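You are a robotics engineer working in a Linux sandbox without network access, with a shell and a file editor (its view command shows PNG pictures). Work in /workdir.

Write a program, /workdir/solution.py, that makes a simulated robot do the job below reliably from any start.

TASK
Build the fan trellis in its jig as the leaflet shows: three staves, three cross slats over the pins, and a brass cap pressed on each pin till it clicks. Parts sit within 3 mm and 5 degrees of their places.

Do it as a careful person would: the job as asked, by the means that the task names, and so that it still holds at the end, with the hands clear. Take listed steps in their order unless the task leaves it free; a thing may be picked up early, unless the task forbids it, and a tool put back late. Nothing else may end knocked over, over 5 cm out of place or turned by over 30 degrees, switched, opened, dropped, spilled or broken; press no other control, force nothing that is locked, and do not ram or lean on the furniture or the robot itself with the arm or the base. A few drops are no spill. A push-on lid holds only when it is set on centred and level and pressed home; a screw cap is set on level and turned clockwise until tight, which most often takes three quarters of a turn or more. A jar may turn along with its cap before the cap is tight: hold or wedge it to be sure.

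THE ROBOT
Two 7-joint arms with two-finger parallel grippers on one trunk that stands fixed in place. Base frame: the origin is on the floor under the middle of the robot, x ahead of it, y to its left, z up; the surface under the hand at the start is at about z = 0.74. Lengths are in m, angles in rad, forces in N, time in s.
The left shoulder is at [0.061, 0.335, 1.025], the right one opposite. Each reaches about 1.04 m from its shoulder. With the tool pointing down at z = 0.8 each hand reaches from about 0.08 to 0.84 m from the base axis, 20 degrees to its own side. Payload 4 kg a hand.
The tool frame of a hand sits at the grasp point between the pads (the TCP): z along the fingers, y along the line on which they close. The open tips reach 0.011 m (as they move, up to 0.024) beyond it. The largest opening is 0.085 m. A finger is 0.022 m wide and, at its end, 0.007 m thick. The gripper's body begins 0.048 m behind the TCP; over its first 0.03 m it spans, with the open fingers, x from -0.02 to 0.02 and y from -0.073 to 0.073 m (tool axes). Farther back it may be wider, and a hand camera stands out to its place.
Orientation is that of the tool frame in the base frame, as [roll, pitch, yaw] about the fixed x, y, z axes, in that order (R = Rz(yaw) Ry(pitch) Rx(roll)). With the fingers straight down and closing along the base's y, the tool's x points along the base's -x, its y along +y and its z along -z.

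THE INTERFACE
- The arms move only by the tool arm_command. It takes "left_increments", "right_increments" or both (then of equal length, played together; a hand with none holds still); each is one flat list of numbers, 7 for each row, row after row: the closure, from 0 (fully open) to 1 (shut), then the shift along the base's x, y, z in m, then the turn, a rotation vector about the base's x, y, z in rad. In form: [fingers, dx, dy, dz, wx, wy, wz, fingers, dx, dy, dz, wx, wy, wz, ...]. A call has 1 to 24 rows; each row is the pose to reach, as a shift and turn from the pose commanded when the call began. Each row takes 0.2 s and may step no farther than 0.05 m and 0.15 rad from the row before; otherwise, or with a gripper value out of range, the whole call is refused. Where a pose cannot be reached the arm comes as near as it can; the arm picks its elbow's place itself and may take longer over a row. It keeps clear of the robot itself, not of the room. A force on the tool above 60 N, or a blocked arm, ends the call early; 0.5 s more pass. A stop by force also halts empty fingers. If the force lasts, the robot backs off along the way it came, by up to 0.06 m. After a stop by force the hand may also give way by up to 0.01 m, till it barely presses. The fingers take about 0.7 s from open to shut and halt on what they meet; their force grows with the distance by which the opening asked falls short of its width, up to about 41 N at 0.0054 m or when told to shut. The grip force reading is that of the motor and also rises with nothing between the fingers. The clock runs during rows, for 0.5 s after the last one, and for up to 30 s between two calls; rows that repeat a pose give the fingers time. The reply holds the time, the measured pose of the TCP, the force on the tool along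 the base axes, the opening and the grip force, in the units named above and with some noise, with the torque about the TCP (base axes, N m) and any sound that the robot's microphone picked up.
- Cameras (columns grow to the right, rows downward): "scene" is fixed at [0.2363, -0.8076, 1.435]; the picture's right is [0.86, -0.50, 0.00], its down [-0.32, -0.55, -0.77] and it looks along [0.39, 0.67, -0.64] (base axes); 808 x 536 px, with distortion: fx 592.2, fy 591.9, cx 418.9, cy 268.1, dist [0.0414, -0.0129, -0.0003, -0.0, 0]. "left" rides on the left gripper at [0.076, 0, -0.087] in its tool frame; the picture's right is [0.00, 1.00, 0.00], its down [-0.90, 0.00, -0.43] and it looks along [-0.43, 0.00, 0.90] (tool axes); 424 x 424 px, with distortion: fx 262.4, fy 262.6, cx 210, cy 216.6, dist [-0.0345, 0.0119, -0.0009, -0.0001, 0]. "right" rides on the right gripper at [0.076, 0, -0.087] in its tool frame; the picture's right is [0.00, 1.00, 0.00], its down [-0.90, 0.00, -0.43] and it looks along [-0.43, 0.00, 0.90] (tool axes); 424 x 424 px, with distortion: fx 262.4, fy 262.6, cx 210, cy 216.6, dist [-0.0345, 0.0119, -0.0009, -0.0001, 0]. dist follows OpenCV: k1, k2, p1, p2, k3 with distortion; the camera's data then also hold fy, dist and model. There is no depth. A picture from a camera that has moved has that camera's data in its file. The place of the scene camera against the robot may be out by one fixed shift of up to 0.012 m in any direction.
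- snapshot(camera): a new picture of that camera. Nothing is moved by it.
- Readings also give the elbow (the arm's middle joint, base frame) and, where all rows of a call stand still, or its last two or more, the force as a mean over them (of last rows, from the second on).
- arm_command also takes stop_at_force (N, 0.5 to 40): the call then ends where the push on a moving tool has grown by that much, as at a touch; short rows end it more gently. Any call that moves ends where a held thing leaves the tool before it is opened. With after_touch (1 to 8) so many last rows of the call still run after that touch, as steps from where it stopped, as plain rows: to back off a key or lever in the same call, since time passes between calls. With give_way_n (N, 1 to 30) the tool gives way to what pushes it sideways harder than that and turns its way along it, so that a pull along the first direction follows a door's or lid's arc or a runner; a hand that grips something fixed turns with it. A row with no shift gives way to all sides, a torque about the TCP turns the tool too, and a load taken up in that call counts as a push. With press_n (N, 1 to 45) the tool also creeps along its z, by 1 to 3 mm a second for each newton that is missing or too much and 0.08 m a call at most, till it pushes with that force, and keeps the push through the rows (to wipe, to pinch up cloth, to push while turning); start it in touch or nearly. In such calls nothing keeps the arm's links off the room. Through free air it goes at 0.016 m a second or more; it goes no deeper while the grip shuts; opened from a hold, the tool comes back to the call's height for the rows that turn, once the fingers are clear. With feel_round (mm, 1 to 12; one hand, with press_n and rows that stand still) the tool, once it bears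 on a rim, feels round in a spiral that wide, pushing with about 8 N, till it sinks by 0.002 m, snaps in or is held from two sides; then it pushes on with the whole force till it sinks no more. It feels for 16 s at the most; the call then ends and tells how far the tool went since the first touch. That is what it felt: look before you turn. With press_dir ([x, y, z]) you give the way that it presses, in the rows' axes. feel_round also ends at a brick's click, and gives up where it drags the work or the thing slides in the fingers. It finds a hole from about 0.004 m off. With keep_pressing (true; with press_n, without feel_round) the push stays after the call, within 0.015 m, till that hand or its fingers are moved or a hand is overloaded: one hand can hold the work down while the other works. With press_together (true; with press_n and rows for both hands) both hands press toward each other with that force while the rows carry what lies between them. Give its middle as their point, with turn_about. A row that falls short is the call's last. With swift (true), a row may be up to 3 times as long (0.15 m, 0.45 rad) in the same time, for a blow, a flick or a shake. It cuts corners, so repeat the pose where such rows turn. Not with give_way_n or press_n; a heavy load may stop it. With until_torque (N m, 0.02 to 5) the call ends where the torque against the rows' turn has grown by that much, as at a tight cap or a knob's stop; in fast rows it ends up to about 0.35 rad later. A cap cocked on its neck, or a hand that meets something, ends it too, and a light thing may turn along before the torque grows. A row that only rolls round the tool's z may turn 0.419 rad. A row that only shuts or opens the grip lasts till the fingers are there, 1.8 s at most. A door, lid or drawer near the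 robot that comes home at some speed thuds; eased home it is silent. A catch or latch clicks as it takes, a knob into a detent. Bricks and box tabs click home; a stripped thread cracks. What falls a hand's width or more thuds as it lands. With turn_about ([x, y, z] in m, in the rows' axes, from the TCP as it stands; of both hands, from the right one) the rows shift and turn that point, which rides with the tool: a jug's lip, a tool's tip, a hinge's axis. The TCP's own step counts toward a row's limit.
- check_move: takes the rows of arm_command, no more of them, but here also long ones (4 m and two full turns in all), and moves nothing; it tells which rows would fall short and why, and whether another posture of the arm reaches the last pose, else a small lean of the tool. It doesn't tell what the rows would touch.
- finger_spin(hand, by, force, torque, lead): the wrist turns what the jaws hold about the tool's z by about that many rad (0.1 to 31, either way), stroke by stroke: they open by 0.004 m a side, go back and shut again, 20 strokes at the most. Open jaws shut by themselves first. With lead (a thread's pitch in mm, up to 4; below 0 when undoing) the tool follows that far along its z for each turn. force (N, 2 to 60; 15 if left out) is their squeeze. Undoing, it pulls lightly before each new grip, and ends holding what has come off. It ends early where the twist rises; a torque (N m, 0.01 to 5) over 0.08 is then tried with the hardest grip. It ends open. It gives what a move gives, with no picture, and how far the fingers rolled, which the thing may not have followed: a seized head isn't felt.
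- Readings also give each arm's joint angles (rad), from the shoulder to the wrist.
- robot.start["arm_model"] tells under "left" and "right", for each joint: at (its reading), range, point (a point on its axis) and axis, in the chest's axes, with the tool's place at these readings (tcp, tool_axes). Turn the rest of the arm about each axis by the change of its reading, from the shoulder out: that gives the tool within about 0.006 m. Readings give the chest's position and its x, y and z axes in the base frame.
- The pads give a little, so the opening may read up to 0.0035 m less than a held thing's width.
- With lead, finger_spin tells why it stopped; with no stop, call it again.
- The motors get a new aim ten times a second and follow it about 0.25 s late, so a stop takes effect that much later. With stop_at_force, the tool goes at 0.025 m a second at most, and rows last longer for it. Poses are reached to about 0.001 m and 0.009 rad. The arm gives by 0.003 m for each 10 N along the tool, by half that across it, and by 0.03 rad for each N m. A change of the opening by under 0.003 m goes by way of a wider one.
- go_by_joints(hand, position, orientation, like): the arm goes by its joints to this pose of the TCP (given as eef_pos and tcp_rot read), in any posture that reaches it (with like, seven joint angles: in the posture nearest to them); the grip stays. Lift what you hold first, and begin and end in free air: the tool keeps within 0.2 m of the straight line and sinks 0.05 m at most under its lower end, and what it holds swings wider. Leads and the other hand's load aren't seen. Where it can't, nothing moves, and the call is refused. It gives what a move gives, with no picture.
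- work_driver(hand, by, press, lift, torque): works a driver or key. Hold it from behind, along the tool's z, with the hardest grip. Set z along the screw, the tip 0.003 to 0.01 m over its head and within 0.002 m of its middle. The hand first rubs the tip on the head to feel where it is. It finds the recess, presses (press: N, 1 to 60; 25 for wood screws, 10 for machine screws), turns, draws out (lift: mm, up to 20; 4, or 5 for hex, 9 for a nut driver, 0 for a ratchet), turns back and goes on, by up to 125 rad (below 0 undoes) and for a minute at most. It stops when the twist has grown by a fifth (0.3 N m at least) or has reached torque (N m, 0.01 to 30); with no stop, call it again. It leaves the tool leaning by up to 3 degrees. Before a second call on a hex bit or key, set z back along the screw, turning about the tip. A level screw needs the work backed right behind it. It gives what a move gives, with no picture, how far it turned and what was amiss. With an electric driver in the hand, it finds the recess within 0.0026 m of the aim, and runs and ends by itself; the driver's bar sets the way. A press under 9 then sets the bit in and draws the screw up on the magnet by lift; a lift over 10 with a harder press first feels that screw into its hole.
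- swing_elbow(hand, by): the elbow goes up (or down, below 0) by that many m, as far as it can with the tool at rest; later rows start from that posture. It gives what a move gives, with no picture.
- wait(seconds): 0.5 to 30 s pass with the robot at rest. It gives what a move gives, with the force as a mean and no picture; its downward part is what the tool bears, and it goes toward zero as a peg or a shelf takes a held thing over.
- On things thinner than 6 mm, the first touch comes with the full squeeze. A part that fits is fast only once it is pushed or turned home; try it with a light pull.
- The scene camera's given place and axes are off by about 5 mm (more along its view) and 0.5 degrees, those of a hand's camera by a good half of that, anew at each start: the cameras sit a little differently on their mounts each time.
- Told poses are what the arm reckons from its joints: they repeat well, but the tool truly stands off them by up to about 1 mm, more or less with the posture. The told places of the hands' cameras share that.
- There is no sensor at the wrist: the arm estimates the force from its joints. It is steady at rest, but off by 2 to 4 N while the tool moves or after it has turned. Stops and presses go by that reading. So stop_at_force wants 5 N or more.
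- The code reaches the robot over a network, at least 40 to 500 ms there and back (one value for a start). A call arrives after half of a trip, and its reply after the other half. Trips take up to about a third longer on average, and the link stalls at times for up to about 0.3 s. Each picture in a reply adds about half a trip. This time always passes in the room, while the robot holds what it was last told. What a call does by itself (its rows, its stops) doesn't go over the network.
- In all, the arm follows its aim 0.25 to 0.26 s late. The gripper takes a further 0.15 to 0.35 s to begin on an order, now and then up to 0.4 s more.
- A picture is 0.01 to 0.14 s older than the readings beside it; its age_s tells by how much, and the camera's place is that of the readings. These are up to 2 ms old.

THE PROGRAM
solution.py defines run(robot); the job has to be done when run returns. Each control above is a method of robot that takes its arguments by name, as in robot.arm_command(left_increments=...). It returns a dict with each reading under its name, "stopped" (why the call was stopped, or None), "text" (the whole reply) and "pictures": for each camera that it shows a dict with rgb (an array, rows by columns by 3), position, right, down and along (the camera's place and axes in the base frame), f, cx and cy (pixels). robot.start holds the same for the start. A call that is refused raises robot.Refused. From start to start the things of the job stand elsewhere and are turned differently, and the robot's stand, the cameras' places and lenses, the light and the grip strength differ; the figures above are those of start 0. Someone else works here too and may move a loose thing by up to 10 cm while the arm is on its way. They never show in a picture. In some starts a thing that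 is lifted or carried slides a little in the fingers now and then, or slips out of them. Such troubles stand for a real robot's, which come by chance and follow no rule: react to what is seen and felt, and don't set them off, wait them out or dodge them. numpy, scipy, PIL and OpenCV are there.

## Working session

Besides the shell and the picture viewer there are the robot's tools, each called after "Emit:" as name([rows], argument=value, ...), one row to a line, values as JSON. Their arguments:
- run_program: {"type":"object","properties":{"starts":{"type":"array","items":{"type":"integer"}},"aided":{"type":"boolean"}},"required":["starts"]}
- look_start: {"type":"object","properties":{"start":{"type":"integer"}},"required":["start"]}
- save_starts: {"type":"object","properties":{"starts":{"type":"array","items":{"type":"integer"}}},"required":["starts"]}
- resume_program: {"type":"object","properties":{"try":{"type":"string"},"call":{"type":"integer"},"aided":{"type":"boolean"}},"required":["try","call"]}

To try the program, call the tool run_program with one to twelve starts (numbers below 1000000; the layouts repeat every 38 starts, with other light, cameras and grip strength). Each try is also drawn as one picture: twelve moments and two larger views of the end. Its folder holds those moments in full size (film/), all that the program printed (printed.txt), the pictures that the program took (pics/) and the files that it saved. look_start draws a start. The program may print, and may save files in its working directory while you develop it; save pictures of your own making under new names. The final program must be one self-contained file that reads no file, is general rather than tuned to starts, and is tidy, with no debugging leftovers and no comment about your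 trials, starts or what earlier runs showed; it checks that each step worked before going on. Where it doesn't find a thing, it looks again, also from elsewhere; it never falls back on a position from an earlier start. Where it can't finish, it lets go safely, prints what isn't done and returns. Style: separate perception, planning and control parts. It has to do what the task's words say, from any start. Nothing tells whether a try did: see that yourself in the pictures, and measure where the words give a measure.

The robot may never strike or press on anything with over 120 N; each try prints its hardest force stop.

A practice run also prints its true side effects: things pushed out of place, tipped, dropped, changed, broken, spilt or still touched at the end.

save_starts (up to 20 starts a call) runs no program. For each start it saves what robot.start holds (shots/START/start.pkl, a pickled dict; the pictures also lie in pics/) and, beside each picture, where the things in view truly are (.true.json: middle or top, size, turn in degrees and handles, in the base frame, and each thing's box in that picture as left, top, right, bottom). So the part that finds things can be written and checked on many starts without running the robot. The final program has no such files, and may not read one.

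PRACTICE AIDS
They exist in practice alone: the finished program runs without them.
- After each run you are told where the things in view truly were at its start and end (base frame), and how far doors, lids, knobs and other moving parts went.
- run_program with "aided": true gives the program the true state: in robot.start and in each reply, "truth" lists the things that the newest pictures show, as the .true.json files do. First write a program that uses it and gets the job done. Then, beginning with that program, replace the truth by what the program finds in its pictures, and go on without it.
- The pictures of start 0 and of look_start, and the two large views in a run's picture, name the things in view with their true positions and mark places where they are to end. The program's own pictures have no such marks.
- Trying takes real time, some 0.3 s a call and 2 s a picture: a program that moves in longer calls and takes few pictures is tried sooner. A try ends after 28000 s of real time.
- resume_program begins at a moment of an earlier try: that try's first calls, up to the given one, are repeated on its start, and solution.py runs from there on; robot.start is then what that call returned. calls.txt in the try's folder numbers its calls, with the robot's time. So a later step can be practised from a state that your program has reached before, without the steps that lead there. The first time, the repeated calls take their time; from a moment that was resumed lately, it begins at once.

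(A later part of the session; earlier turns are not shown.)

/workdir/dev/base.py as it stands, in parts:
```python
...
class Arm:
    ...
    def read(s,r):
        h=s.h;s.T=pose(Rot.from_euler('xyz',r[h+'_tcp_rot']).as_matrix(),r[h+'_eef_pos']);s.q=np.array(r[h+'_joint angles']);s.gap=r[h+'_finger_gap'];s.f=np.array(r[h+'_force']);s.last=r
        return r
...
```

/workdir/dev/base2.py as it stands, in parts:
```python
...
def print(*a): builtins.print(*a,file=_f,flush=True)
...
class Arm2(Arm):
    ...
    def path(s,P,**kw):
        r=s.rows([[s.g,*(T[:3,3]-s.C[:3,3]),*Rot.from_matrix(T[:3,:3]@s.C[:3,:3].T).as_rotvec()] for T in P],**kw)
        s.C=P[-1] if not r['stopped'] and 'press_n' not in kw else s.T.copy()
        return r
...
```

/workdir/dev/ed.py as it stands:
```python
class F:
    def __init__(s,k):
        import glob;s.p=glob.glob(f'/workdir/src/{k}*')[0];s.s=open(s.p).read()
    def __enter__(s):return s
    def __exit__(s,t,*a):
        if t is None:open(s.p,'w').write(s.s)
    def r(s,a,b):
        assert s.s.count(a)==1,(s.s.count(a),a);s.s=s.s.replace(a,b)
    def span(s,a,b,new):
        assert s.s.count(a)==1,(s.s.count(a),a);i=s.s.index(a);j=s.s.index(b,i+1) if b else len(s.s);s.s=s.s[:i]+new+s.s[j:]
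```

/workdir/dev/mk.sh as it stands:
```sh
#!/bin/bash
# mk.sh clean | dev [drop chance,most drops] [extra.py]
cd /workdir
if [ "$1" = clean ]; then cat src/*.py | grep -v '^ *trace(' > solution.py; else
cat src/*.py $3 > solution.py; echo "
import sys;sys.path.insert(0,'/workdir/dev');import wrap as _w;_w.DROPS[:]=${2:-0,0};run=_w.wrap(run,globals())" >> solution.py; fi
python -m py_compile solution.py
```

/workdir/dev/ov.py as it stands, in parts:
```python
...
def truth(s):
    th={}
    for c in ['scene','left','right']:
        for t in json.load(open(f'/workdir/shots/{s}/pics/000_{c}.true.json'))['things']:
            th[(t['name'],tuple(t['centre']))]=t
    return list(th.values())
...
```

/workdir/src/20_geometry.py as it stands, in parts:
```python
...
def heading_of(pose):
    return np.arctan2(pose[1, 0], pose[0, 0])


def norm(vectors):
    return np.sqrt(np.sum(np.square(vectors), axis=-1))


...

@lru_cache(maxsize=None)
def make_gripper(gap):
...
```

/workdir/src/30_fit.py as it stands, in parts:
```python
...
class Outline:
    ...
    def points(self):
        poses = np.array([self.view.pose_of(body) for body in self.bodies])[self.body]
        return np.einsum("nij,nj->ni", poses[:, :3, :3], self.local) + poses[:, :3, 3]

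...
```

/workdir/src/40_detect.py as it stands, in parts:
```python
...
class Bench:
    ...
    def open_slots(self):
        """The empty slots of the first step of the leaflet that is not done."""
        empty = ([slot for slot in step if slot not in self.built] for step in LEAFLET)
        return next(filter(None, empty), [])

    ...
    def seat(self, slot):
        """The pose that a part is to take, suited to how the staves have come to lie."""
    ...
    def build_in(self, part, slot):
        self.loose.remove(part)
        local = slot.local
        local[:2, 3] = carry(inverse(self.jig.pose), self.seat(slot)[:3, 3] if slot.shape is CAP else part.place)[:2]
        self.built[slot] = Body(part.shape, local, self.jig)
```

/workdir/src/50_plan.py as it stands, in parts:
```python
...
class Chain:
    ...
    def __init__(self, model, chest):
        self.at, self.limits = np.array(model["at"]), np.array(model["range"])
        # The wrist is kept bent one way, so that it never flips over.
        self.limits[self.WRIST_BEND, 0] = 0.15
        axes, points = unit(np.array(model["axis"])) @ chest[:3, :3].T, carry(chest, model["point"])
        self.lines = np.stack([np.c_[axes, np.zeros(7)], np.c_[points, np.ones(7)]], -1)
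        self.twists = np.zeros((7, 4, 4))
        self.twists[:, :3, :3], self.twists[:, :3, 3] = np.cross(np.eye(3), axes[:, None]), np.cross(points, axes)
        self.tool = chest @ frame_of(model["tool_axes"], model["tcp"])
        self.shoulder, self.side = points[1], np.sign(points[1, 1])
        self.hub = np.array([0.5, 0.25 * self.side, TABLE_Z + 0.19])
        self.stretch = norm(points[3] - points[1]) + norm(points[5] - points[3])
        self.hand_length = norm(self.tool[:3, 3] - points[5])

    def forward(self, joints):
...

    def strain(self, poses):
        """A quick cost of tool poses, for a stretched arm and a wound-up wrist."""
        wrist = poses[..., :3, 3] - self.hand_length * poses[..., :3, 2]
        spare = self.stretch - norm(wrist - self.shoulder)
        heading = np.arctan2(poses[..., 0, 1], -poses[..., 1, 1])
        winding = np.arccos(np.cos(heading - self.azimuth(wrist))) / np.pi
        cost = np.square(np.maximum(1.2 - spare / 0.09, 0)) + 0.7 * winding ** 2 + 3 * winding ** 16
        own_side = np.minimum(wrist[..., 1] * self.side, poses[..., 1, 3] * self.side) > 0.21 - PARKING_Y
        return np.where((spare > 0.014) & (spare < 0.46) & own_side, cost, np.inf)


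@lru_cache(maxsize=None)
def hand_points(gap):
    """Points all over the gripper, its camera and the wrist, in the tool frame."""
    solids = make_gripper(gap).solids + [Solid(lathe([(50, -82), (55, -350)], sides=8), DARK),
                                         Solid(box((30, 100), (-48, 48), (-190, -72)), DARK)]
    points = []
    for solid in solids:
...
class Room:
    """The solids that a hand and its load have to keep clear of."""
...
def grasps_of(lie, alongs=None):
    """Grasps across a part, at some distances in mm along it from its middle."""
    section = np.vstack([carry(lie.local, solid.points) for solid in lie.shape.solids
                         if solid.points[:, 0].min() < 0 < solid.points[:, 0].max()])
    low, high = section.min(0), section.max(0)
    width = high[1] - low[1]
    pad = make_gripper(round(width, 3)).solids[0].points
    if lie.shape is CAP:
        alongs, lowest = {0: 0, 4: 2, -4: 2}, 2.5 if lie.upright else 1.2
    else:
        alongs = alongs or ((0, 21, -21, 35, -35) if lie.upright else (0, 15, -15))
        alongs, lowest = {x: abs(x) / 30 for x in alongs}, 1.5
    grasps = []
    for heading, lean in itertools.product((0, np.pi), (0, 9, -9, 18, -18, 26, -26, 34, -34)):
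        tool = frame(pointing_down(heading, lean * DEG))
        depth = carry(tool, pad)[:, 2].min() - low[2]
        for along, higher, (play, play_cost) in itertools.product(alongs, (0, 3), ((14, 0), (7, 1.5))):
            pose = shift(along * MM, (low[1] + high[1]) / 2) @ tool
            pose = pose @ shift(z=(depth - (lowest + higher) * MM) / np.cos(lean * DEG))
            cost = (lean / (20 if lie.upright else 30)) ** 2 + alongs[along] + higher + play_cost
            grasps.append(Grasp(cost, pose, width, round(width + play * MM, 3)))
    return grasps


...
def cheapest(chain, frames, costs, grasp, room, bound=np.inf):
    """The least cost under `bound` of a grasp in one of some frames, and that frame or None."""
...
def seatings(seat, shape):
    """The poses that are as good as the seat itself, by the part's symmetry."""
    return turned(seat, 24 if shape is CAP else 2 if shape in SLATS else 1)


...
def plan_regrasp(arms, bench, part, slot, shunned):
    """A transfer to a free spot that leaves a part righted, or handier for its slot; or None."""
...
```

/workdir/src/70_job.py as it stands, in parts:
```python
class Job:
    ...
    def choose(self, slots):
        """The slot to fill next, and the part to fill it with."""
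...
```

```bash
cd /workdir && cat src/40_detect.py
```

```text
CAMERA_SLACK = slack((3, 3, 5), 0.3)


def calibrate(views, jig=None):
    """Finds a camera's true seat from the finger pads in its pictures, and from the jig if given."""
    camera = views[0].camera
    pads = Body(make_gripper(views[0].gap), np.eye(4), hand=camera.hand)
    if jig is None:
        loose = {camera: (CAMERA_MOUNT, CAMERA_SLACK * (1, 1, 1, 0.1, 0.1, 1))}
        return fit(views, [pads], loose, reaches=(24, 14, 8, 4, 2))
    loose = {camera: (CAMERA_MOUNT, CAMERA_SLACK), jig: (jig.local, slack(5, 2))}
    return fit(views, [pads, jig], loose, reaches=(5, 3, 2, 2))


class TopView:
    """Several views laid out on the work surface: rows run along x, columns along y."""

    CORNER = np.array([0.16, -0.76])
    CELL = 2 * MM
    SIZE = (430, 760)

    def __init__(self, views):
        grid = np.dstack([*(np.indices(self.SIZE) * self.CELL + self.CORNER[:, None, None]),
                          np.full(self.SIZE, JIG_Z - 3 * MM)]).astype(np.float32)
        sums, weights = np.zeros((*self.SIZE, 4), np.float32), np.full(self.SIZE, 1e-9, np.float32)
        for camera in dict.fromkeys(view.camera for view in views):
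            layers = []
            for view in (v for v in views if v.camera is camera):
                pixels = view.project(grid)
                steep = (view.eye[2, 3] - JIG_Z) / norm(grid - view.eye[:3, 3])
                layers.append((view.sample(pixels), view.shows(pixels) * steep ** 16))
            if camera.references is None:
                camera.references = self._references(np.vstack([c[weight > 0][::7] for c, weight in layers]))
            for colours, weight in layers:
                sums += self._classes(colours, *camera.references) * weight[..., None]
                weights += weight
        self.known = (weights > 1e-8).astype(np.float32)
        self.green, self.white, self.dark, self.redwood = cv2.split(sums / weights[..., None])

    @staticmethod
    def _references(colours):
        """The colours of the table and of the green board in one camera."""
        low, high = np.percentile(colours[:, RED], (3, 75))
        level = (colours[:, RED] - low) / (high - low)
        return np.median(colours[level > 0.75], 0), np.median(colours[level < 0.25], 0)

    @staticmethod
    def _classes(colours, table, board):
        span = max(table[RED] - board[RED], 0.15)
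        redness = (colours[..., RED] - board[RED]) / span
        blue = colours[..., LIGHT] - colours[..., GOLD]
        pale = np.clip((0.65 * min(board[GOLD], table[GOLD]) - colours[..., GOLD]) / 0.05 + 0.5, 0, 1)
        white = pale * np.clip((blue - table[LIGHT] + table[GOLD] + 0.15) / 0.2, 0, 1)
        green = np.clip((0.45 - redness) / 0.2, 0, 1) * (1 - white)
        disc = cv2.getStructuringElement(cv2.MORPH_ELLIPSE, (17, 17))
        dark = np.clip(cv2.morphologyEx(colours[..., LIGHT], cv2.MORPH_BLACKHAT, disc) - 0.3, 0, 1) * (redness < 0.9)
        ridge = cv2.morphologyEx(redness, cv2.MORPH_TOPHAT, disc)
        redwood = np.clip(np.minimum(redness - 1.1, ridge - 0.15) / 0.35, 0, 1)
        lit = np.clip(colours[..., LIGHT] - table[LIGHT] + 1.6, 0.2, 1)
        return np.dstack([green, white, dark, redwood * lit])

    def best(self, layers, angles, coarse=1):
        """For each cell the best score of some templates over all angles, and the angle that has it.

        A layer is a map and its template: convex polygons, each with its total weight.
        """
        cell = self.CELL * coarse
        radius = int(max(norm(p[:, :2]).max() for _, template in layers for p, _ in template) / cell) + 2
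        maps = [cv2.blur(image.astype(np.float32), (2 * coarse - 1,) * 2)[::coarse, ::coarse] for image, _ in layers]
        top, top_angle = np.full(maps[0].shape, -np.inf), np.zeros(maps[0].shape)
        for angle in angles:
            score = 0
            for image, (_, template) in zip(maps, layers):
                kernel = np.zeros((2 * radius + 1,) * 2, np.float32)
                for polygon, weight in template:
                    corners = (carry(turn(z=angle), polygon)[:, 1::-1] / cell + radius) * 16
                    patch = cv2.fillConvexPoly(np.zeros_like(kernel), cv2.convexHull(corners.astype(np.int32)), 1, shift=4)
                    kernel += patch * (weight / patch.sum())
                score = score + cv2.filter2D(image, -1, kernel, borderType=cv2.BORDER_CONSTANT)
            top_angle[score > top] = angle
            top = np.maximum(top, score)
        return top, top_angle

    def peaks(self, layers, angles, coarse=1, apart=(0.1, 0.1)):
        """Yields the score and the pose at z = 0 of the best matches, the best first."""
        top, top_angle = self.best(layers, angles, coarse)
        places = np.dstack(np.indices(top.shape)) * self.CELL * coarse + self.CORNER
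        while top.max() > 0:
            index = np.unravel_index(top.argmax(), top.shape)
            pose = shift(*places[index]) @ turn(z=top_angle[index])
            yield top[index], pose
            top[np.all(np.abs((places - places[index]) @ pose[:2, :2]) < apart, -1)] = 0


def showing(views, body, most=3):
    """The views that show most of a body, from nearest."""
    points = carry(body.pose, body.shape.samples[::7])
    worth = [view.shows(view.project(points)).mean() / norm(view.eye[:3, 3] - body.place) for view in views]
    return [views[i] for i in np.argsort(worth)[::-1][:most] if worth[i] > 0]


def refine(views, body, give, others=(), reaches=(7, 4, 2, 2)):
    return fit(views, [body], {body: (body.local, give)}, others, reaches)


def shove(views, body, shifts, others):
    """Moves a body by the one of some shifts that the views bear out best; gives its contrast."""
    outlines = [o for o in (Outline(view, [body], others) for view in views) if len(o.body)]
    contrast = sum((o.contrast(shifts @ o.view.local[:3, :3].T if body.hand else shifts) for o in outlines), -norm(shifts))
    body.local = shift(*shifts[contrast.argmax()]) @ body.local
    return contrast.max()


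def find_board(top, views):
    template = [(rectangle(160, 420, 0), 1.0)]
    for _, pose in itertools.islice(top.peaks([(top.green, template)], np.arange(-12, 13, 2) * DEG, 2), 1):
        board = Body(BOARD, pose @ shift(z=BOARD_Z))
        if refine(views, board, slack((10, 10, 0.1), (0.01, 0.01, 2)), reaches=(12, 6, 3)).share() > 0.25:
            return board
    return None


def find_jig(top, views, built=(), others=()):
    """The jig's pose, or None; `built` is what already lies in it."""
    plate = [(rectangle(170, 115, 0), 2.0), (rectangle(186, 131, 0), -1.4)]
    blocks = [(solid.points, 1 / 18) for solid in JIG.solids[1:]]
    layers = [(top.white - 0.3 * top.known, plate), (top.dark, blocks)]
    found = []
    for _, pose in itertools.islice(top.peaks(layers, np.arange(0, 360, 3) * DEG, 2), 3):
        for way in (0, np.pi):
            jig = Body(JIG, pose @ shift(z=JIG_Z) @ turn(z=way))
            parts = [Body(part.shape, part.local, jig) for part in built] + list(others)
            match = refine(showing(views, jig, 4), jig, slack((10, 10, 1), (1, 1, 4)), parts, (12, 7, 4, 2, 2))
            found.append((min(match.share(match.material == DARK), match.share()), jig.local))
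        share, pose = max(found, key=lambda f: f[0])
        if share > 0.45:
            return pose
    return None


def resting_z(points, below):
    """The height of the highest surface under each point, among the table and some bodies."""
    heights = np.full(len(points), TABLE_Z)
    sky = np.r_[points[:, :2].mean(0), 100.0]
    rays = unit(np.c_[points[:, :2], heights] - sky)
    for body in below:
        back = inverse(body.pose)
        for solid in body.shape.solids:
            heights = np.maximum(heights, sky[2] + rays[:, 2] * solid.entry(carry(back, sky), rays @ back[:3, :3].T))
    return heights


def laid(shape, place, heading, below):
    """A long part as it would come to rest over a place, slanting if need be."""
    along = np.linspace(-1, 1, 61) * shape.corners[:, 0].max()
    under = resting_z(place + np.outer(along, rot(z=heading)[:, 0]), below)
    slopes = steps(0.3, 0.005)
    heights = (under - np.outer(slopes, along)).max(1) + np.abs(slopes) * MM - shape.corners[:, 2].min()
    return Body(shape, shift(*place[:2], heights.min()) @ turn(z=heading) @ turn(y=-slopes[heights.argmin()]))


def brassiness(views, body):
    """The evidence that a body's brass pieces look more golden than what is round them."""
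    centres = [carry(body.pose, solid.middle) for solid in body.shape.solids if solid.material == BRASS]
    total = 0.0
    for view, centre in itertools.product(views, centres):
        pixels = view.project(np.vstack([centre, centre + lathe([(14, 0)], sides=12)]))
        gold = view.sample(pixels[None])[0, :, GOLD]
        total += view.shows(pixels[0]) * 25 * (np.clip((gold[0] - np.median(gold[1:])) / 0.25, 0, 1) - 0.4)
    return total


def telling(match, views):
    """How well a part is borne out, above all by what tells its kind and its way round."""
    body = match.bodies[0]
    ends = np.abs(match.local[:, 0]) > 125 * MM
    upper = match.local[:, 2] > 6.5 * MM
    marks = ends | upper & (np.abs(match.local[:, 1]) < 6.5 * MM) | (body.shape not in STAVES)
    return match.evidence(marks) + 0.15 * match.evidence() + (brassiness(views, body) if body.shape is PINNED else 0)


def best_guess(views, guesses, shifts, give, others, reaches, finalists):
    """The match and the body that the views bear out best, of several guesses at one thing."""
    ranked = sorted(guesses, key=lambda body: -shove(views, body, shifts, others))
    fitted = [(refine(views, body, give, others, reaches), body) for body in ranked[:finalists]]
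    return max(fitted, key=lambda pair: telling(pair[0], views))


def identify_stave(views, stave, others, reach):
    """The match and the stave that best explain a bar seen within `reach` mm along this one."""
    bar, give = Body(stave.shape, levelled(stave.pose)), slack((6, 4, 3), (0.4, 2, 2))
    shove(views, bar, box((0,), steps(10, 1), steps(6, 2) + 3) @ rot(z=heading_of(bar.pose)).T, others)
    match = refine(views, bar, give * (0.2, 1, 1, 0.1, 1, 1), others, (10, 7, 4, 2))
    if match.share() < 0.3:
        return match, bar
    guesses = [Body(shape, bar.pose @ turn(z=way) @ turn(x=roll * DEG))
               for shape, rolls in ((NOTCHED, (0, 90, -90, 180)), (PINNED, (0, 90, -90)))
               for roll in rolls for way in (0, np.pi)]
    return best_guess(views, guesses, np.outer(steps(reach, 1) * MM, bar.pose[:3, 0]), give, others, (5, 3, 2, 2), 5)


def identify_slat(views, slat, others):
    guesses = [Body(slat.shape, slat.pose @ turn(x=roll * DEG)) for roll in (0, 25, -25, 50, -50, 90)]
    shifts = box(steps(6, 1.5), steps(6, 1.5), steps(8, 4))
    return best_guess(views, guesses, shifts, slack((4, 4, 3), (1, 3, 3)), others, (6, 3, 2, 2), 3)


def identify_cap(views, place, others):
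    """The match and the cap, upright, lying or upside down, that best explain what is at a place."""
    ball = Body(CAP, shift(*place))
    shove(views, ball, box(steps(8, 1), steps(8, 1), steps(10, 2)), others)
    found = []
    for tilt, count in ((0, 1), (90, 16), (150, 8), (180, 1)):
        guesses = [Body(CAP, ball.pose @ turn(z=2 * np.pi * k / count) @ turn(y=tilt * DEG)) for k in range(count)]
        found.append(best_guess(views, guesses, box(*[steps(3, 1)] * 3), slack(3, (4, 4, 0.01)), others, (3, 2, 2), 3))
    return max(found, key=lambda pair: pair[0].evidence())


def overlap(body, other):
    """Whether two parts claim much the same room, so that they cannot both be there."""
    axis = np.outer(np.linspace(-0.9, 0.9, 19), (body.shape.corners[:, 0].max(), 0, 0))
    inside = other.shape.solids[0].distance(carry(inverse(other.pose) @ body.pose, axis)) < 1 * MM
    return other.shape not in (JIG, BOARD) and inside.mean() > 0.2


def behind_board(place, known):
    return any(body.shape is BOARD and carry(inverse(body.pose), place)[0] > 0.155 for body in known)


def plainest(found, known, most):
    """The best borne out of some (evidence, body) pairs, each thing once."""
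    chosen = []
    for _, body in sorted(found, key=lambda pair: -pair[0]):
        if not any(overlap(body, other) for other in known + chosen):
            chosen.append(body)
    return chosen[:most]


def find_staves(top, views, known, most):
    bar = [(rectangle(150, 5, 0), 1.0)]
    bar += [(rectangle(150, 2, 0) + (0, side * 15 * MM, 0), -0.3) for side in (-1, 1)]
    bar += [(rectangle(8, 5, 0) + (side * 160 * MM, 0, 0), -0.05) for side in (-1, 1)]
    peaks = top.peaks([(top.redwood, bar)], np.arange(0, 180, 2) * DEG, apart=(0.2, 0.012))
    found = []
    for score, pose in itertools.islice(peaks, 10):
        staves = [body for body in known + [stave for _, stave in found] if body.shape in STAVES]
        taken = any(np.abs(carry(inverse(stave.pose) @ pose, box((-40, 40), (0,), (0,)) + (0, 0, stave.place[2]))[:, 1:]).max() < 8 * MM
                    for stave in staves)
        if score > 0.25 and len(found) <= most and not taken and not behind_board(pose[:3, 3], known):
            guess = laid(PINNED, pose[:3, 3], heading_of(pose), known)
            match, stave = identify_stave(showing(views, guess), guess, known, 50)
            trace("stave?", score, match.share(), telling(match, views), stave)
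            if match.share() > 0.35 and score + match.share() > 0.95:
                found.append((score + match.share() + telling(match, views) / 300, stave))
    return plainest(found, known, most)


def spots(view, image, diameter, least, heights):
    """Strengths and places of round bright spots of about this diameter, at the heights that a function gives."""
    sigma = 0.3 * diameter * view.focal[0] / (view.eye[2, 3] - JIG_Z)
    response = cv2.GaussianBlur(image, (0, 0), sigma) - cv2.GaussianBlur(image, (0, 0), 2.5 * sigma)
    rows, columns = np.nonzero((response > least) & (response >= cv2.dilate(response, np.ones((7, 7)))))
    pixels = np.c_[columns, rows].astype(float)
    keep = view.shows(pixels)
    if not keep.any():
        return []
    rays = np.c_[(pixels[keep] - view.centre) / view.focal, np.ones(keep.sum())]
    for _ in range(3):
        rays[:, :2] += (pixels[keep] - view.pixels(rays)) / view.focal
    rays, eye = rays @ view.eye[:3, :3].T, view.eye[:3, 3]
    places = eye + rays * ((JIG_Z - eye[2]) / np.minimum(rays[:, 2:], -0.1))
    places = eye + rays * ((heights(places) - eye[2])[:, None] / np.minimum(rays[:, 2:], -0.1))
    cells = (places[:, :2] - TopView.CORNER) / TopView.CELL
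    within = np.all((cells > 0) & (cells < TopView.SIZE), 1)
    return list(zip(response[rows, columns][keep][within], places[within]))


def distinct(found, apart):
    """The places of the strongest spots, one for each cluster."""
    places = []
    for _, place in sorted(found, key=lambda spot: -spot[0]):
        if all(norm(place[:2] - other[:2]) > apart for other in places):
            places.append(place)
    return places


def find_slats(views, known, shapes):
    """Slats are told by two dark holes the right way apart, then by their outline."""
    def ringed(view, place):
        ring = np.vstack([place, place + lathe([(6.5, 0)], sides=10)])
        light = view.sample(view.project(ring)[None])[0, :, LIGHT]
        return np.sort(light[1:])[1] - light[0] > 0.2 and np.ptp(np.sort(light[1:])[2:]) < 0.45

    def guess(shape, view, holes, spacing):
        eye = view.eye[:3, 3]
        for _ in range(3):
            slat = laid(shape, holes.mean(0), np.arctan2(*(holes[1] - holes[0])[1::-1]), known + slats)
            heights = carry(slat.pose, [(side * spacing / 2, 0, 4 * MM) for side in (-1, 1)])[:, 2:]
            holes = eye + (holes - eye) * (heights - eye[2]) / (holes[:, 2:] - eye[2])
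        shifts = np.outer(steps(20, 2) * MM, unit(slat.place - eye))[:, None] + box(steps(2, 1), steps(2, 1), (0,))
        return shove(showing(views, slat, 2), slat, np.vstack(shifts), known + slats), slat

    pairs, slats = [], []
    for view in views:
        dark = spots(view, -view.colours[..., LIGHT], 7 * MM, 0.12, lambda places: np.full(len(places), JIG_Z))
        holes = distinct([spot for spot in dark if ringed(view, spot[1]) and not behind_board(spot[1], known)], 3 * MM)
        pairs += [(view, np.array(pair)) for pair in itertools.combinations(holes[:12], 2)]
    for shape in shapes:
        spacing = 2 * pin_place(1, SLATS.index(shape))[1]
        guesses = [guess(shape, view, holes, spacing) for view, holes in pairs
                   if abs(norm(holes[1] - holes[0]) / spacing - 1) < 0.13]
        found = []
        for slat in plainest(guesses, known + slats, 5):
            match = refine(showing(views, slat, 2), slat, slack((4, 4, 3), (1, 3, 3)), known + slats, (5, 3, 2, 2))
            ends = [match.local[:, 0] * side > spacing / 2 + 5 * MM for side in (-1, 1)]
            holes = [(match.local[:, 0] * side > 0) & (match.material == HOLLOW) for side in (-1, 1)]
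            trace("slat?", match.share(), *map(match.share, holes), *map(match.evidence, ends), slat)
            if min(match.share(), *map(match.share, holes)) > 0.33 and min(map(match.evidence, ends)) > -8:
                found.append((telling(match, views) + sum(map(match.evidence, ends + holes)), slat))
        slats += plainest(found, known + slats, 1)
    return slats


def find_caps(views, known):
    """Brass spots that are no pins and no known caps, as upright caps, the plainest first."""
    glints = [spot for view in views for spot in spots(
        view, view.colours[..., GOLD] - 0.7 * np.maximum(view.colours[..., RED], 0), 15 * MM, 0.13,
        lambda p: resting_z(p, known) + 7.5 * MM)]
    brass = [carry(body.pose, solid.middle) for body in known for solid in body.shape.solids if solid.material == BRASS]
    found = []
    for place in distinct(glints, 9 * MM)[:50]:
        cap = Body(CAP, shift(*place))
        near, shifts = showing(views, cap, 2), box(steps(8, 1), steps(8, 1), (0,))
        shifts[:, 2] = resting_z(place + shifts, known) + 7.5 * MM - place[2]
        shove(near, cap, shifts, known)
        share = refine(near, cap, slack((4, 4, 2), 0.1), known, (2, 2)).share()
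        if share > 0.4 and all(norm(cap.place[:2] - other[:2]) > 9 * MM for other in brass):
            found.append((share, cap))
    return plainest(found, known, 12)


class Bench:
    """What is known to lie on the table: board, jig, the parts built in by slot, the loose parts."""

    def __init__(self):
        self.board = self.jig = None
        self.built, self.loose = {}, []

    def bodies(self, but=None):
        return [body for body in (self.board, self.jig, *self.built.values(), *self.loose) if body and body is not but]

    def find_fixtures(self, top, views, load=None):
        """Finds the board and the jig; tells whether both are known now."""
        self.board = self.board or find_board(top, views)
        pose = find_jig(top, views, self.built.values(), [load] if load else [])
        if pose is not None:
            self.jig = self.jig or Body(JIG, pose)
            self.jig.local = pose
        return self.board is not None and pose is not None

    def open_slots(self):
        """The empty slots of the first step of the leaflet that is not done."""
        empty = ([slot for slot in step if slot not in self.built] for step in LEAFLET)
        return next(filter(None, empty), [])

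    def find_parts(self, top, views):
        self.loose = []
        refine(views, self.board, slack((10, 10, 0.01), (0.001, 0.001, 1)), self.bodies())
        self.review(views)
        for slot in self.open_slots():
            part = Body(slot.shape, self.seat(slot))
            share = refine(showing(views, part), part, slack((1, 1, 4), (0.3, 3, 0.5)), self.bodies(), (4, 2, 2)).share()
            trace("in slot?", share, str(slot))
            if share > 0.55:
                self.loose.append(part)
        shapes = [body.shape for body in self.bodies()]
        self.loose += find_slats(views, self.bodies(), [shape for shape in SLATS if shape not in shapes])
        missing = 3 - sum(shape in STAVES for shape in shapes)
        self.loose += find_staves(top, views, self.bodies(), missing) if missing else []
        self.loose += find_caps(views, self.bodies())

    def review(self, views):
        """Strikes off the built-in parts that the views do not bear out."""
        for slot, part in list(self.built.items()):
            copy = Body(part.shape, part.pose)
            match = refine(showing(views, part), copy, slack(1, 0.2), self.bodies(part), (3, 2))
            trace("review", match.share(), str(slot)) if match.share() < 0.6 else 0
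            if match.evidence(par=0.38) < 0:
                del self.built[slot]

    def identify(self, views, part):
        """Finds out from close views just how a loose part lies; tells whether it is there."""
        others = self.bodies(part)
        if part.shape is CAP:
            match, found = identify_cap(views, part.place, others)
        elif part.shape in STAVES:
            match, found = identify_stave(views, part, others, 20)
        else:
            match, found = identify_slat(views, part, others)
        return self._accept(part, found, match)

    def confirm(self, views, part, least=0.45):
        """Whether the newest view shows a part where it was thought to be; its pose gains by the views."""
        found = Body(part.shape, part.pose)
        match = refine(views, found, slack(3, (0.3, 1.5, 1.5)), self.bodies(part), (4, 2, 2))
        return self._accept(part, found, match, least)

    @staticmethod
    def _accept(part, found, match, least=0.42):
        trace("accept", found.shape.name, match.share(), match.share(match.newest), match.seen(match.newest), found)
        if match.share() < least or match.evidence(match.newest, par=least - 0.07) < 0:
            return False
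        part.shape, part.local = found.shape, found.pose
        return True

    def ground(self, part):
        """Corrects a part's height by what it rests on."""
        points = carry(part.pose, part.shape.samples)
        hover = (points[:, 2] - resting_z(points, self.bodies(part))).min()
        if -2.5 * MM < hover < 3.5 * MM:
            part.local = shift(z=-hover) @ part.local

    def track(self, views, load=None):
        """Fits the jig and what lies in it to close views; tells whether the newest bears that out."""
        jig, before = self.jig, self.jig.local
        others = self.bodies() + ([load] if load else [])
        parts = [part for part in self.built.values() if part.shape is not CAP]
        loose = {part: (part.local, slack((0.7, 0.4, 0.005), (0.002, 0.002, 0.15))) for part in parts}
        shove(views[-1:], jig, box(steps(9, 1), steps(9, 1), (0,)), others)
        match = fit(views, [jig] + parts, {jig: (jig.local, slack((3, 3, 1.5), 1)), **loose}, others)
        trace("track", match.share(), match.share(match.newest), match.share(match.newest & match.of(jig)), jig)
        if match.share(match.newest & match.of(jig)) > 0.55:
            return True
        jig.local = before
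        for part, (local, _) in loose.items():
            part.local = local
        return False

    def track_load(self, views, load):
        """Fits how a part sits in the fingers; tells whether the views bear that out."""
        expected, others = load.local, self.bodies()
        if load.shape is CAP:
            guesses, give = [Body(CAP, expected, hand=load.hand)], slack((2, 0.3, 0.6), 0.3)
        else:
            guesses = [Body(load.shape, expected @ turn(y=pitch * DEG), hand=load.hand) for pitch in steps(18, 3)]
            give = slack((4, 0.4, 1.5), (0.3, 4, 0.3))
        shifts = box(steps(15, 0.5), (0,), steps(6, 1))
        load.local = max(guesses, key=lambda guess: shove(views[-1:], guess, shifts, others)).local
        match = fit(views, [load], {load: (expected, give)}, others, (5, 3, 2, 2))
        trace("load", match.share(), match.seen(), offset(expected, load.local) / slack(1, 1), Body(load.shape, views[-1].told @ load.local))
        return match.share(match.newest) > 0.35

    def find_pin(self, views, slot, load):
        """The seat of a cap by close views of its pin, or None if they show no bare pin."""
        stave = self.built[Slot(PINNED, slot.side)]
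        pin = Body(PIN, self.seat(slot) @ shift(z=-21.5 * MM))
        match = refine(views, pin, slack((1.5, 1.5, 0.5), 0.01), self.bodies(stave) + [load], (3, 2, 2))
        trace("pin", match.share(), offset(self.seat(slot), pin.pose @ shift(z=21.5 * MM))[:3] / MM)
        return pin.pose @ shift(z=21.5 * MM) if match.share() > 0.45 else None

    def seat(self, slot):
        """The pose that a part is to take, suited to how the staves have come to lie."""
        def pin(side):
            return carry(self.built[Slot(PINNED, side)].local, (PIN_XS[slot.row] * MM, 0, 20 * MM))[:2]

        local = slot.local
        if slot.shape is CAP:
            local[:2, 3] = pin(slot.side)
        elif slot.shape in SLATS:
            x, y = (pin(1) + pin(-1)) / 2
            notch = local[0, 3] + self.built[Slot(NOTCHED)].local[0, 3] - stave_slot(0)[0, 3]
            local[:2, 3] = np.clip(notch, x - 1.2 * MM, x + 1.2 * MM), y
        return self.jig.pose @ local

    def sits_in(self, part, slot):
        miss = inverse(self.seat(slot)) @ part.pose
        trace("sits", miss[:3, 3] / MM, rotvec(miss[:3, :3]) / DEG) if norm(miss[:3, 3]) < 0.03 else 0
        if slot.shape is CAP:
            return norm(miss[:2, 3]) < 3 * MM and abs(miss[2, 3]) < 7 * MM and miss[2, 2] > 0.9
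        ends = np.outer((-1, 1), (part.shape.corners[:, 0].max(), 0, 0))
        either_way = np.sign(miss[0, 0]) if slot.shape in SLATS else 1
        upright = abs(miss[2, 2]) if slot.shape in SLATS else miss[2, 2]
        return upright > np.cos(6 * DEG) and np.abs(carry(miss, ends * either_way) - ends).max() < 2.7 * MM

    def build_in(self, part, slot):
        self.loose.remove(part)
        local = slot.local
        local[:2, 3] = carry(inverse(self.jig.pose), self.seat(slot)[:3, 3] if slot.shape is CAP else part.place)[:2]
        self.built[slot] = Body(part.shape, local, self.jig)
```

```bash
cd /workdir && (python dev/t10.py "[13,5]" & python dev/t10.py "[9,18]"; wait); cat dev/ov.py | head -20; python - <<'E'
import sys;sys.path.insert(0,'dev')
from ov import truth
for t in truth(13): print(t['name'],t['centre'],t.get('yaw'))
E
```

```text
9 L0 L9 L0 R0 R0 R9 R18 R9 R26(12)>R9 R0 R0 R0 2s
13 L18 L0>L0>L0>L0>L0> L0 R9 R18 R18 L18 R18 R18 L9 R9 R0 4s
18 L0 L0 L0>R18 R9 R9 R18 R26(15)>R0 R9 R18 R18(4) R26(5) R34(5) 4s
5 L0 L0 L0 R9 R0 R0 R0 R34(10)>R34>R0 R0 L0 R0 R9 4s
import json,cv2,numpy as np
def truth(s):
    th={}
    for c in ['scene','left','right']:
        for t in json.load(open(f'/workdir/shots/{s}/pics/000_{c}.true.json'))['things']:
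            th[(t['name'],tuple(t['centre']))]=t
    return list(th.values())
if __name__=='__main__':
  tiles=[]
  for s in range(38):
    T=truth(s)
    im=np.full((260,400,3),255,np.uint8)
    def P(x,y): return (int(200-y*330),int(260-(x-0.22)*330))
    o=f'{s}: '
    for t in sorted(T,key=lambda t:-t['size'][0]*t['size'][1]):
        a=np.radians(t['yaw']);c=np.array(t['centre'][:2]);sx,sy=t['size'][:2]
        u=np.array([np.cos(a),np.sin(a)]);v=np.array([-u[1],u[0]])
        pts=np.array([P(*(c+i*sx/2*u+j*sy/2*v)) for i,j in[(1,1),(1,-1),(-1,-1),(-1,1)]])
        n=t['name']
        col=(170,220,170) if 'board' in n else (200,200,200) if 'jig' in n else (0,0,160) if 'pinned' in n else (160,0,0) if 'notch' in n else (0,200,250) if 'slat' in n else ((0,120,0) if t['tilt']<20 else (0,0,255) if t['tilt']<130 else (255,0,255)) if 'cap' in n else (0,0,0)
white trellis jig [0.729, 0.024, 0.759] -99.0
pinned stave [0.71, 0.265, 0.764] 0.0
pinned stave [0.71, 0.385, 0.764] 0.0
notched stave [0.71, 0.325, 0.757] 0.0
short cross slat [0.753, -0.19, 0.761] -90.0
medium cross slat [0.753, -0.245, 0.761] -90.0
long cross slat [0.753, -0.3, 0.761] -90.0
brass dome cap [0.706, -0.365, 0.756] 165.0
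brass dome cap [0.489, -0.121, 0.747] -57.0
brass dome cap [0.577, -0.352, 0.756] 32.0
brass dome cap [0.679, -0.333, 0.756] -61.0
brass dome cap [0.522, -0.114, 0.747] -85.0
brass dome cap [0.623, -0.248, 0.756] 140.0
trellis kit board [0.71, 0.04, 0.748] -90.0
```

```bash
cd /workdir && cat > dev/t19.py <<'E'
exec(open('/workdir/dev/t10.py').read().split('    o=str(s)')[0])
slot,part=job.choose(B.open_slots());part.local=B.seat(slot);B.build_in(part,slot)
slot,part=job.choose(B.open_slots());print(slot,part.place,B.seat(slot)[:3,3],heading_of(B.seat(slot))/DEG)
for i in range(3):
    seats=seatings(B.seat(slot),slot.shape);lie=Lie(part);room=Room(B,part)
    for arm in job.arms:
        a=[(round(cheapest(arm.chain,seats,g.cost,g,room)[0],1),round(cheapest(arm.chain,lie.frames,0,g,room)[0],1),round(g.tool[0,3]/MM),round(g.tool[0,0],2),round(g.tool[0,2],2)) for g in grasps_of(lie)]
        print(arm.hand,sorted(a)[:8])
    tr=plan_regrasp(job.arms,B,part,slot,job.shunned);part.local=tr.end@lie.local;print(part.place,heading_of(part.pose)/DEG)
E
python dev/t19.py "[13]"
```

```text
left pinned stave [0.71 0.27 0.76] [0.78 0.02 0.77] -85.0
left [(4.1, inf, -13, 0.83, 0.56), (4.2, inf, -13, -0.83, 0.56), (4.7, inf, -34, 0.83, 0.56), (4.8, inf, -34, -0.83, 0.56), (5.1, inf, -48, 0.83, 0.56), (5.2, inf, -48, -0.83, 0.56), (5.6, inf, -13, 0.83, 0.56), (5.7, inf, -13, -0.83, 0.56)]
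right [(inf, inf, -50, -0.83, 0.56), (inf, inf, -50, -0.83, 0.56), (inf, inf, -50, 0.83, 0.56), (inf, inf, -50, 0.83, 0.56), (inf, inf, -48, -0.83, 0.56), (inf, inf, -48, -0.83, 0.56), (inf, inf, -48, 0.83, 0.56), (inf, inf, -48, 0.83, 0.56)]
[0.66 0.5  0.75] 0.0
left [(4.1, inf, -13, 0.83, 0.56), (4.2, inf, -13, -0.83, 0.56), (4.7, inf, -34, 0.83, 0.56), (4.8, inf, -34, -0.83, 0.56), (5.1, inf, -48, 0.83, 0.56), (5.2, inf, -48, -0.83, 0.56), (5.6, inf, -13, 0.83, 0.56), (5.7, inf, -13, -0.83, 0.56)]
right [(inf, inf, -50, -0.83, 0.56), (inf, inf, -50, -0.83, 0.56), (inf, inf, -50, 0.83, 0.56), (inf, inf, -50, 0.83, 0.56), (inf, inf, -48, -0.83, 0.56), (inf, inf, -48, -0.83, 0.56), (inf, inf, -48, 0.83, 0.56), (inf, inf, -48, 0.83, 0.56)]
[0.66 0.5  0.75] 0.0
left [(4.1, inf, -13, 0.83, 0.56), (4.2, inf, -13, -0.83, 0.56), (4.7, inf, -34, 0.83, 0.56), (4.8, inf, -34, -0.83, 0.56), (5.1, inf, -48, 0.83, 0.56), (5.2, inf, -48, -0.83, 0.56), (5.6, inf, -13, 0.83, 0.56), (5.7, inf, -13, -0.83, 0.56)]
right [(inf, inf, -50, -0.83, 0.56), (inf, inf, -50, -0.83, 0.56), (inf, inf, -50, 0.83, 0.56), (inf, inf, -50, 0.83, 0.56), (inf, inf, -48, -0.83, 0.56), (inf, inf, -48, -0.83, 0.56), (inf, inf, -48, 0.83, 0.56), (inf, inf, -48, 0.83, 0.56)]
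[0.66 0.5  0.75] 0.0
```

```bash
cd /workdir && python - <<'E'
import sys;sys.path.insert(0,'dev')
from ed import F
with F('50') as f:
    f.r("""        self.stretch = norm(points[3] - points[1]) + norm(points[5] - points[3])
        self.hand_length = norm(self.tool[:3, 3] - points[5])
""","""        self.upper_arm, self.forearm, self.hand_length = norm(np.diff([*points[1::2], self.tool[:3, 3]], axis=0))
""")
    f.span("    def strain(self, poses):","@lru_cache",'''    def strain(self, poses):
        """A quick cost of tool poses, for a stretched arm and a straight or wound-up wrist."""
        wrist = poses[..., :3, 3] - self.hand_length * poses[..., :3, 2]
        reach, azimuth = norm(wrist - self.shoulder), self.azimuth(wrist)
        spare = self.upper_arm + self.forearm - reach
        cosine = (self.forearm ** 2 + reach ** 2 - self.upper_arm ** 2) / (2 * self.forearm * reach)
        pitch = np.arcsin((wrist[..., 2] - self.shoulder[2]) / reach) - np.arccos(np.clip(cosine, -1, 1))
        outward = poses[..., 0, 2] * np.cos(azimuth) + poses[..., 1, 2] * np.sin(azimuth)
        bend = np.sin(pitch) * outward - np.cos(pitch) * poses[..., 2, 2]
        winding = np.arccos(np.cos(np.arctan2(poses[..., 0, 1], -poses[..., 1, 1]) - azimuth)) / np.pi
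        cost = (np.square(np.maximum(1.2 - spare / 0.09, 0)) + np.square(np.maximum(2 - bend / 0.25, 0))
                + 0.7 * winding ** 2 + 3 * winding ** 16)
        own_side = np.minimum(wrist[..., 1] * self.side, poses[..., 1, 3] * self.side) > 0.21 - PARKING_Y
        return np.where((spare > 0.014) & (spare < 0.46) & (bend > 0.24) & own_side, cost, np.inf)


''')
    f.r("((0, 21, -21, 35, -35) if","((0, 21, -21, 35, -35, 56, -62) if")
E
python dev/t19.py "[13]"; (python dev/t10.py "range(0,38,2)" > /tmp/a & python dev/t10.py "range(1,38,2)" > /tmp/b; wait; sort -n /tmp/a /tmp/b)
```

```text
left pinned stave [0.71 0.27 0.76] [0.78 0.02 0.77] -85.0
left [(4.1, inf, -13, 0.83, 0.56), (4.2, inf, -13, -0.83, 0.56), (4.7, inf, -34, 0.83, 0.56), (4.8, inf, -34, -0.83, 0.56), (4.9, inf, -72, 0.9, 0.44), (5.0, inf, -72, -0.9, 0.44), (5.1, inf, -48, 0.83, 0.56), (5.2, inf, -48, -0.83, 0.56)]
right [(inf, inf, -77, -0.83, 0.56), (inf, inf, -77, -0.83, 0.56), (inf, inf, -77, 0.83, 0.56), (inf, inf, -77, 0.83, 0.56), (inf, inf, -75, -0.83, 0.56), (inf, inf, -75, -0.83, 0.56), (inf, inf, -75, 0.83, 0.56), (inf, inf, -75, 0.83, 0.56)]
[0.52 0.24 0.75] -90.00000000000001
left [(4.1, 0.2, -13, 0.83, 0.56), (4.2, 0.1, -13, -0.83, 0.56), (4.7, 0.2, -34, 0.83, 0.56), (4.8, 0.1, -34, -0.83, 0.56), (4.9, 0.2, -72, 0.9, 0.44), (5.0, 0.1, -72, -0.9, 0.44), (5.1, 0.2, -48, 0.83, 0.56), (5.2, 0.1, -48, -0.83, 0.56)]
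right [(inf, 0.0, 10, -0.9, -0.44), (inf, 0.0, 10, -0.9, -0.44), (inf, 0.0, 11, -0.9, -0.44), (inf, 0.0, 11, -0.9, -0.44), (inf, 0.0, 63, -0.95, -0.31), (inf, 0.0, 63, -0.95, -0.31), (inf, 0.0, 64, -0.95, -0.31), (inf, 0.0, 64, -0.95, -0.31)]
[0.52 0.24 0.75] -90.00000000000001
left [(4.1, 0.2, -13, 0.83, 0.56), (4.2, 0.1, -13, -0.83, 0.56), (4.7, 0.2, -34, 0.83, 0.56), (4.8, 0.1, -34, -0.83, 0.56), (4.9, 0.2, -72, 0.9, 0.44), (5.0, 0.1, -72, -0.9, 0.44), (5.1, 0.2, -48, 0.83, 0.56), (5.2, 0.1, -48, -0.83, 0.56)]
right [(inf, 0.0, 10, -0.9, -0.44), (inf, 0.0, 10, -0.9, -0.44), (inf, 0.0, 11, -0.9, -0.44), (inf, 0.0, 11, -0.9, -0.44), (inf, 0.0, 63, -0.95, -0.31), (inf, 0.0, 63, -0.95, -0.31), (inf, 0.0, 64, -0.95, -0.31), (inf, 0.0, 64, -0.95, -0.31)]
[0.52 0.24 0.75] -90.00000000000001
0 L0 L0 L0 R0 R0 R9 R0 R9 R0 R9 R0 R9 1s
1 L0 L9 L0 R0 R9 R9 R18 L9 R9 L0 R0 R26 1s
2 L0 L0 L9 R0 R9 R18(4) L0 L9 L0 R9 L9 R34(9) 2s
3 L9>L9 L0 L0 R0 R0 R0 R18 R0 R0 R0 R34>R0 R9>R0 5s
4 L0 L0 L0 R9 R0 R0 R9 L0 R18 R34>R0 R0 R18>R34>R0 5s
5 L0 L0 L0 R9 R0 R0 R0 R34(10)>R34>R0 R0 L0 R0 R9 4s
6 L0 L0 L0 R9 R9 R9 R0 L34(7) R18 R0 R9 R9 2s
7 L0 L9 L0 R0 R9 R9 L34>L0 L9 R0 R0 R9(5)>R9 R18 4s
8 L0 L0 L0 R0 R0 R0 R0 R18 R0 R9 R0 R0 1s
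9 L0 L9 L0 R0 R0 R9 R18 R9 R26(12)>R9 R0 R0 R0 2s
10 L9 L9 L0 R9 R9 R18 L26 R18 L0 R18 L0 R0 1s
11 L0 L9 L0 R0 R0 R9 R18 R9 R9 R0 R18 R0 1s
12 L0 L0 L0 R9 R9 R9>L18 R0 R18 R0 R9(7)>R9 R18 R18 4s
13 L18 L0>L34(4) L0 R9 R18 R18 L18 R18 R18 L9 R9 R0 2s
14 L9 L18 L9 R9 R9 R9 R18 R9 R9 R0 R26(5) R34>R0 3s
15 L0 L0 L0 R0 R0 R9 L0 R9 R9 R0 R0 R9 1s
16 L0 L9 L0 R0 R9 R18 L0 L9 R18 L0 L18(4) R9 2s
17 L0 L0 L0 R9 R9 R9 R9 R9 R9 R34(7)>L34>R0 R0 R18 4s
18 L0 L0 L0>R18 R9 R9 R18 R26(15)>R0 R0 R18 R18(4) R26(5) R34(5) 4s
19 L0 L0 L0 R0 R9 R18 L18 L0 L0 L0 R0 R0 1s
20 L0 L0 L18 R9 R9 R18 L18 L0 L9 R9 R18 R18(3)>R34>L9 3s
21 L0>L0 L0 L0 R9 R9 R9 R0 R0 R18 R0 R9 R34(3)>R9(3)>R9 5s
22 L0 L0 L0 R0 R0 R0 L0 R0 R9 R9 R0 R0 1s
23 L9 L9 L9 R0 R9 R18 R0 L9 R9 R9(4) R9(7) R18 2s
24 L9 L9>L0 L0 R9 R0 R0 R0 L0 R0 R9 R9 R9 2s
25 L0 L0 L0 L18 R9 R0 L0 L0 L26(5) L18 R18 R26(5) 3s
26 L26(5) L9 L0 R9 R9 R9 R0 R0 R0 R26(3) R18 R9 1s
27 L0 L0 L0 R9 R0 R0 R9 R0 R0 R9 R0 R0 1s
28 L0(4) L0 L0>R18 R9 R18 R18(4) L0 L0 L0 R9 R18 L18 2s
29 L0 L9 L0 R9 R0 R0 R9 L0 R0 L0 R18 R0 1s
30 L0 L0 L9 R0 R9 R0>L18 R0 R0 R9 R0 R9 R9(6)>R34>L0 4s
31 L9 L9 L9 R9 R9 R18 L26 R9(5)>L9 R18 L0 R0 R9 2s
32 L9 L0 L0 R9 R0 R0 R0 R0 R0 R9 R0 R0 1s
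33 L0 L9 L0 R9 R0 R9 L0 R9 R34(4) L9 R0 R0>L34>R0 4s
34 L9 L0 L9 R0 R0 R0 R0 R0 R0 R0 R0 R0 1s
35 L0 L0 L9 R0 R0 R0>L18 R0 R9 R0 R0 R9(8) R9 3s
36 L0 L9 L0 R9 R9 R9 R0 R0 R0 R0 R9 R18 1s
37 L9 L9 L9 R9 R18 R18 L18 L18 R18 L9 R18(4) R0 1s
```

```bash
cd /workdir && dev/mk.sh dev && df -h /workdir | tail -1 && du -sh runs
```

```text
/dev/vda        252G  2.6G   79G   4% /
1.1G	runs
```

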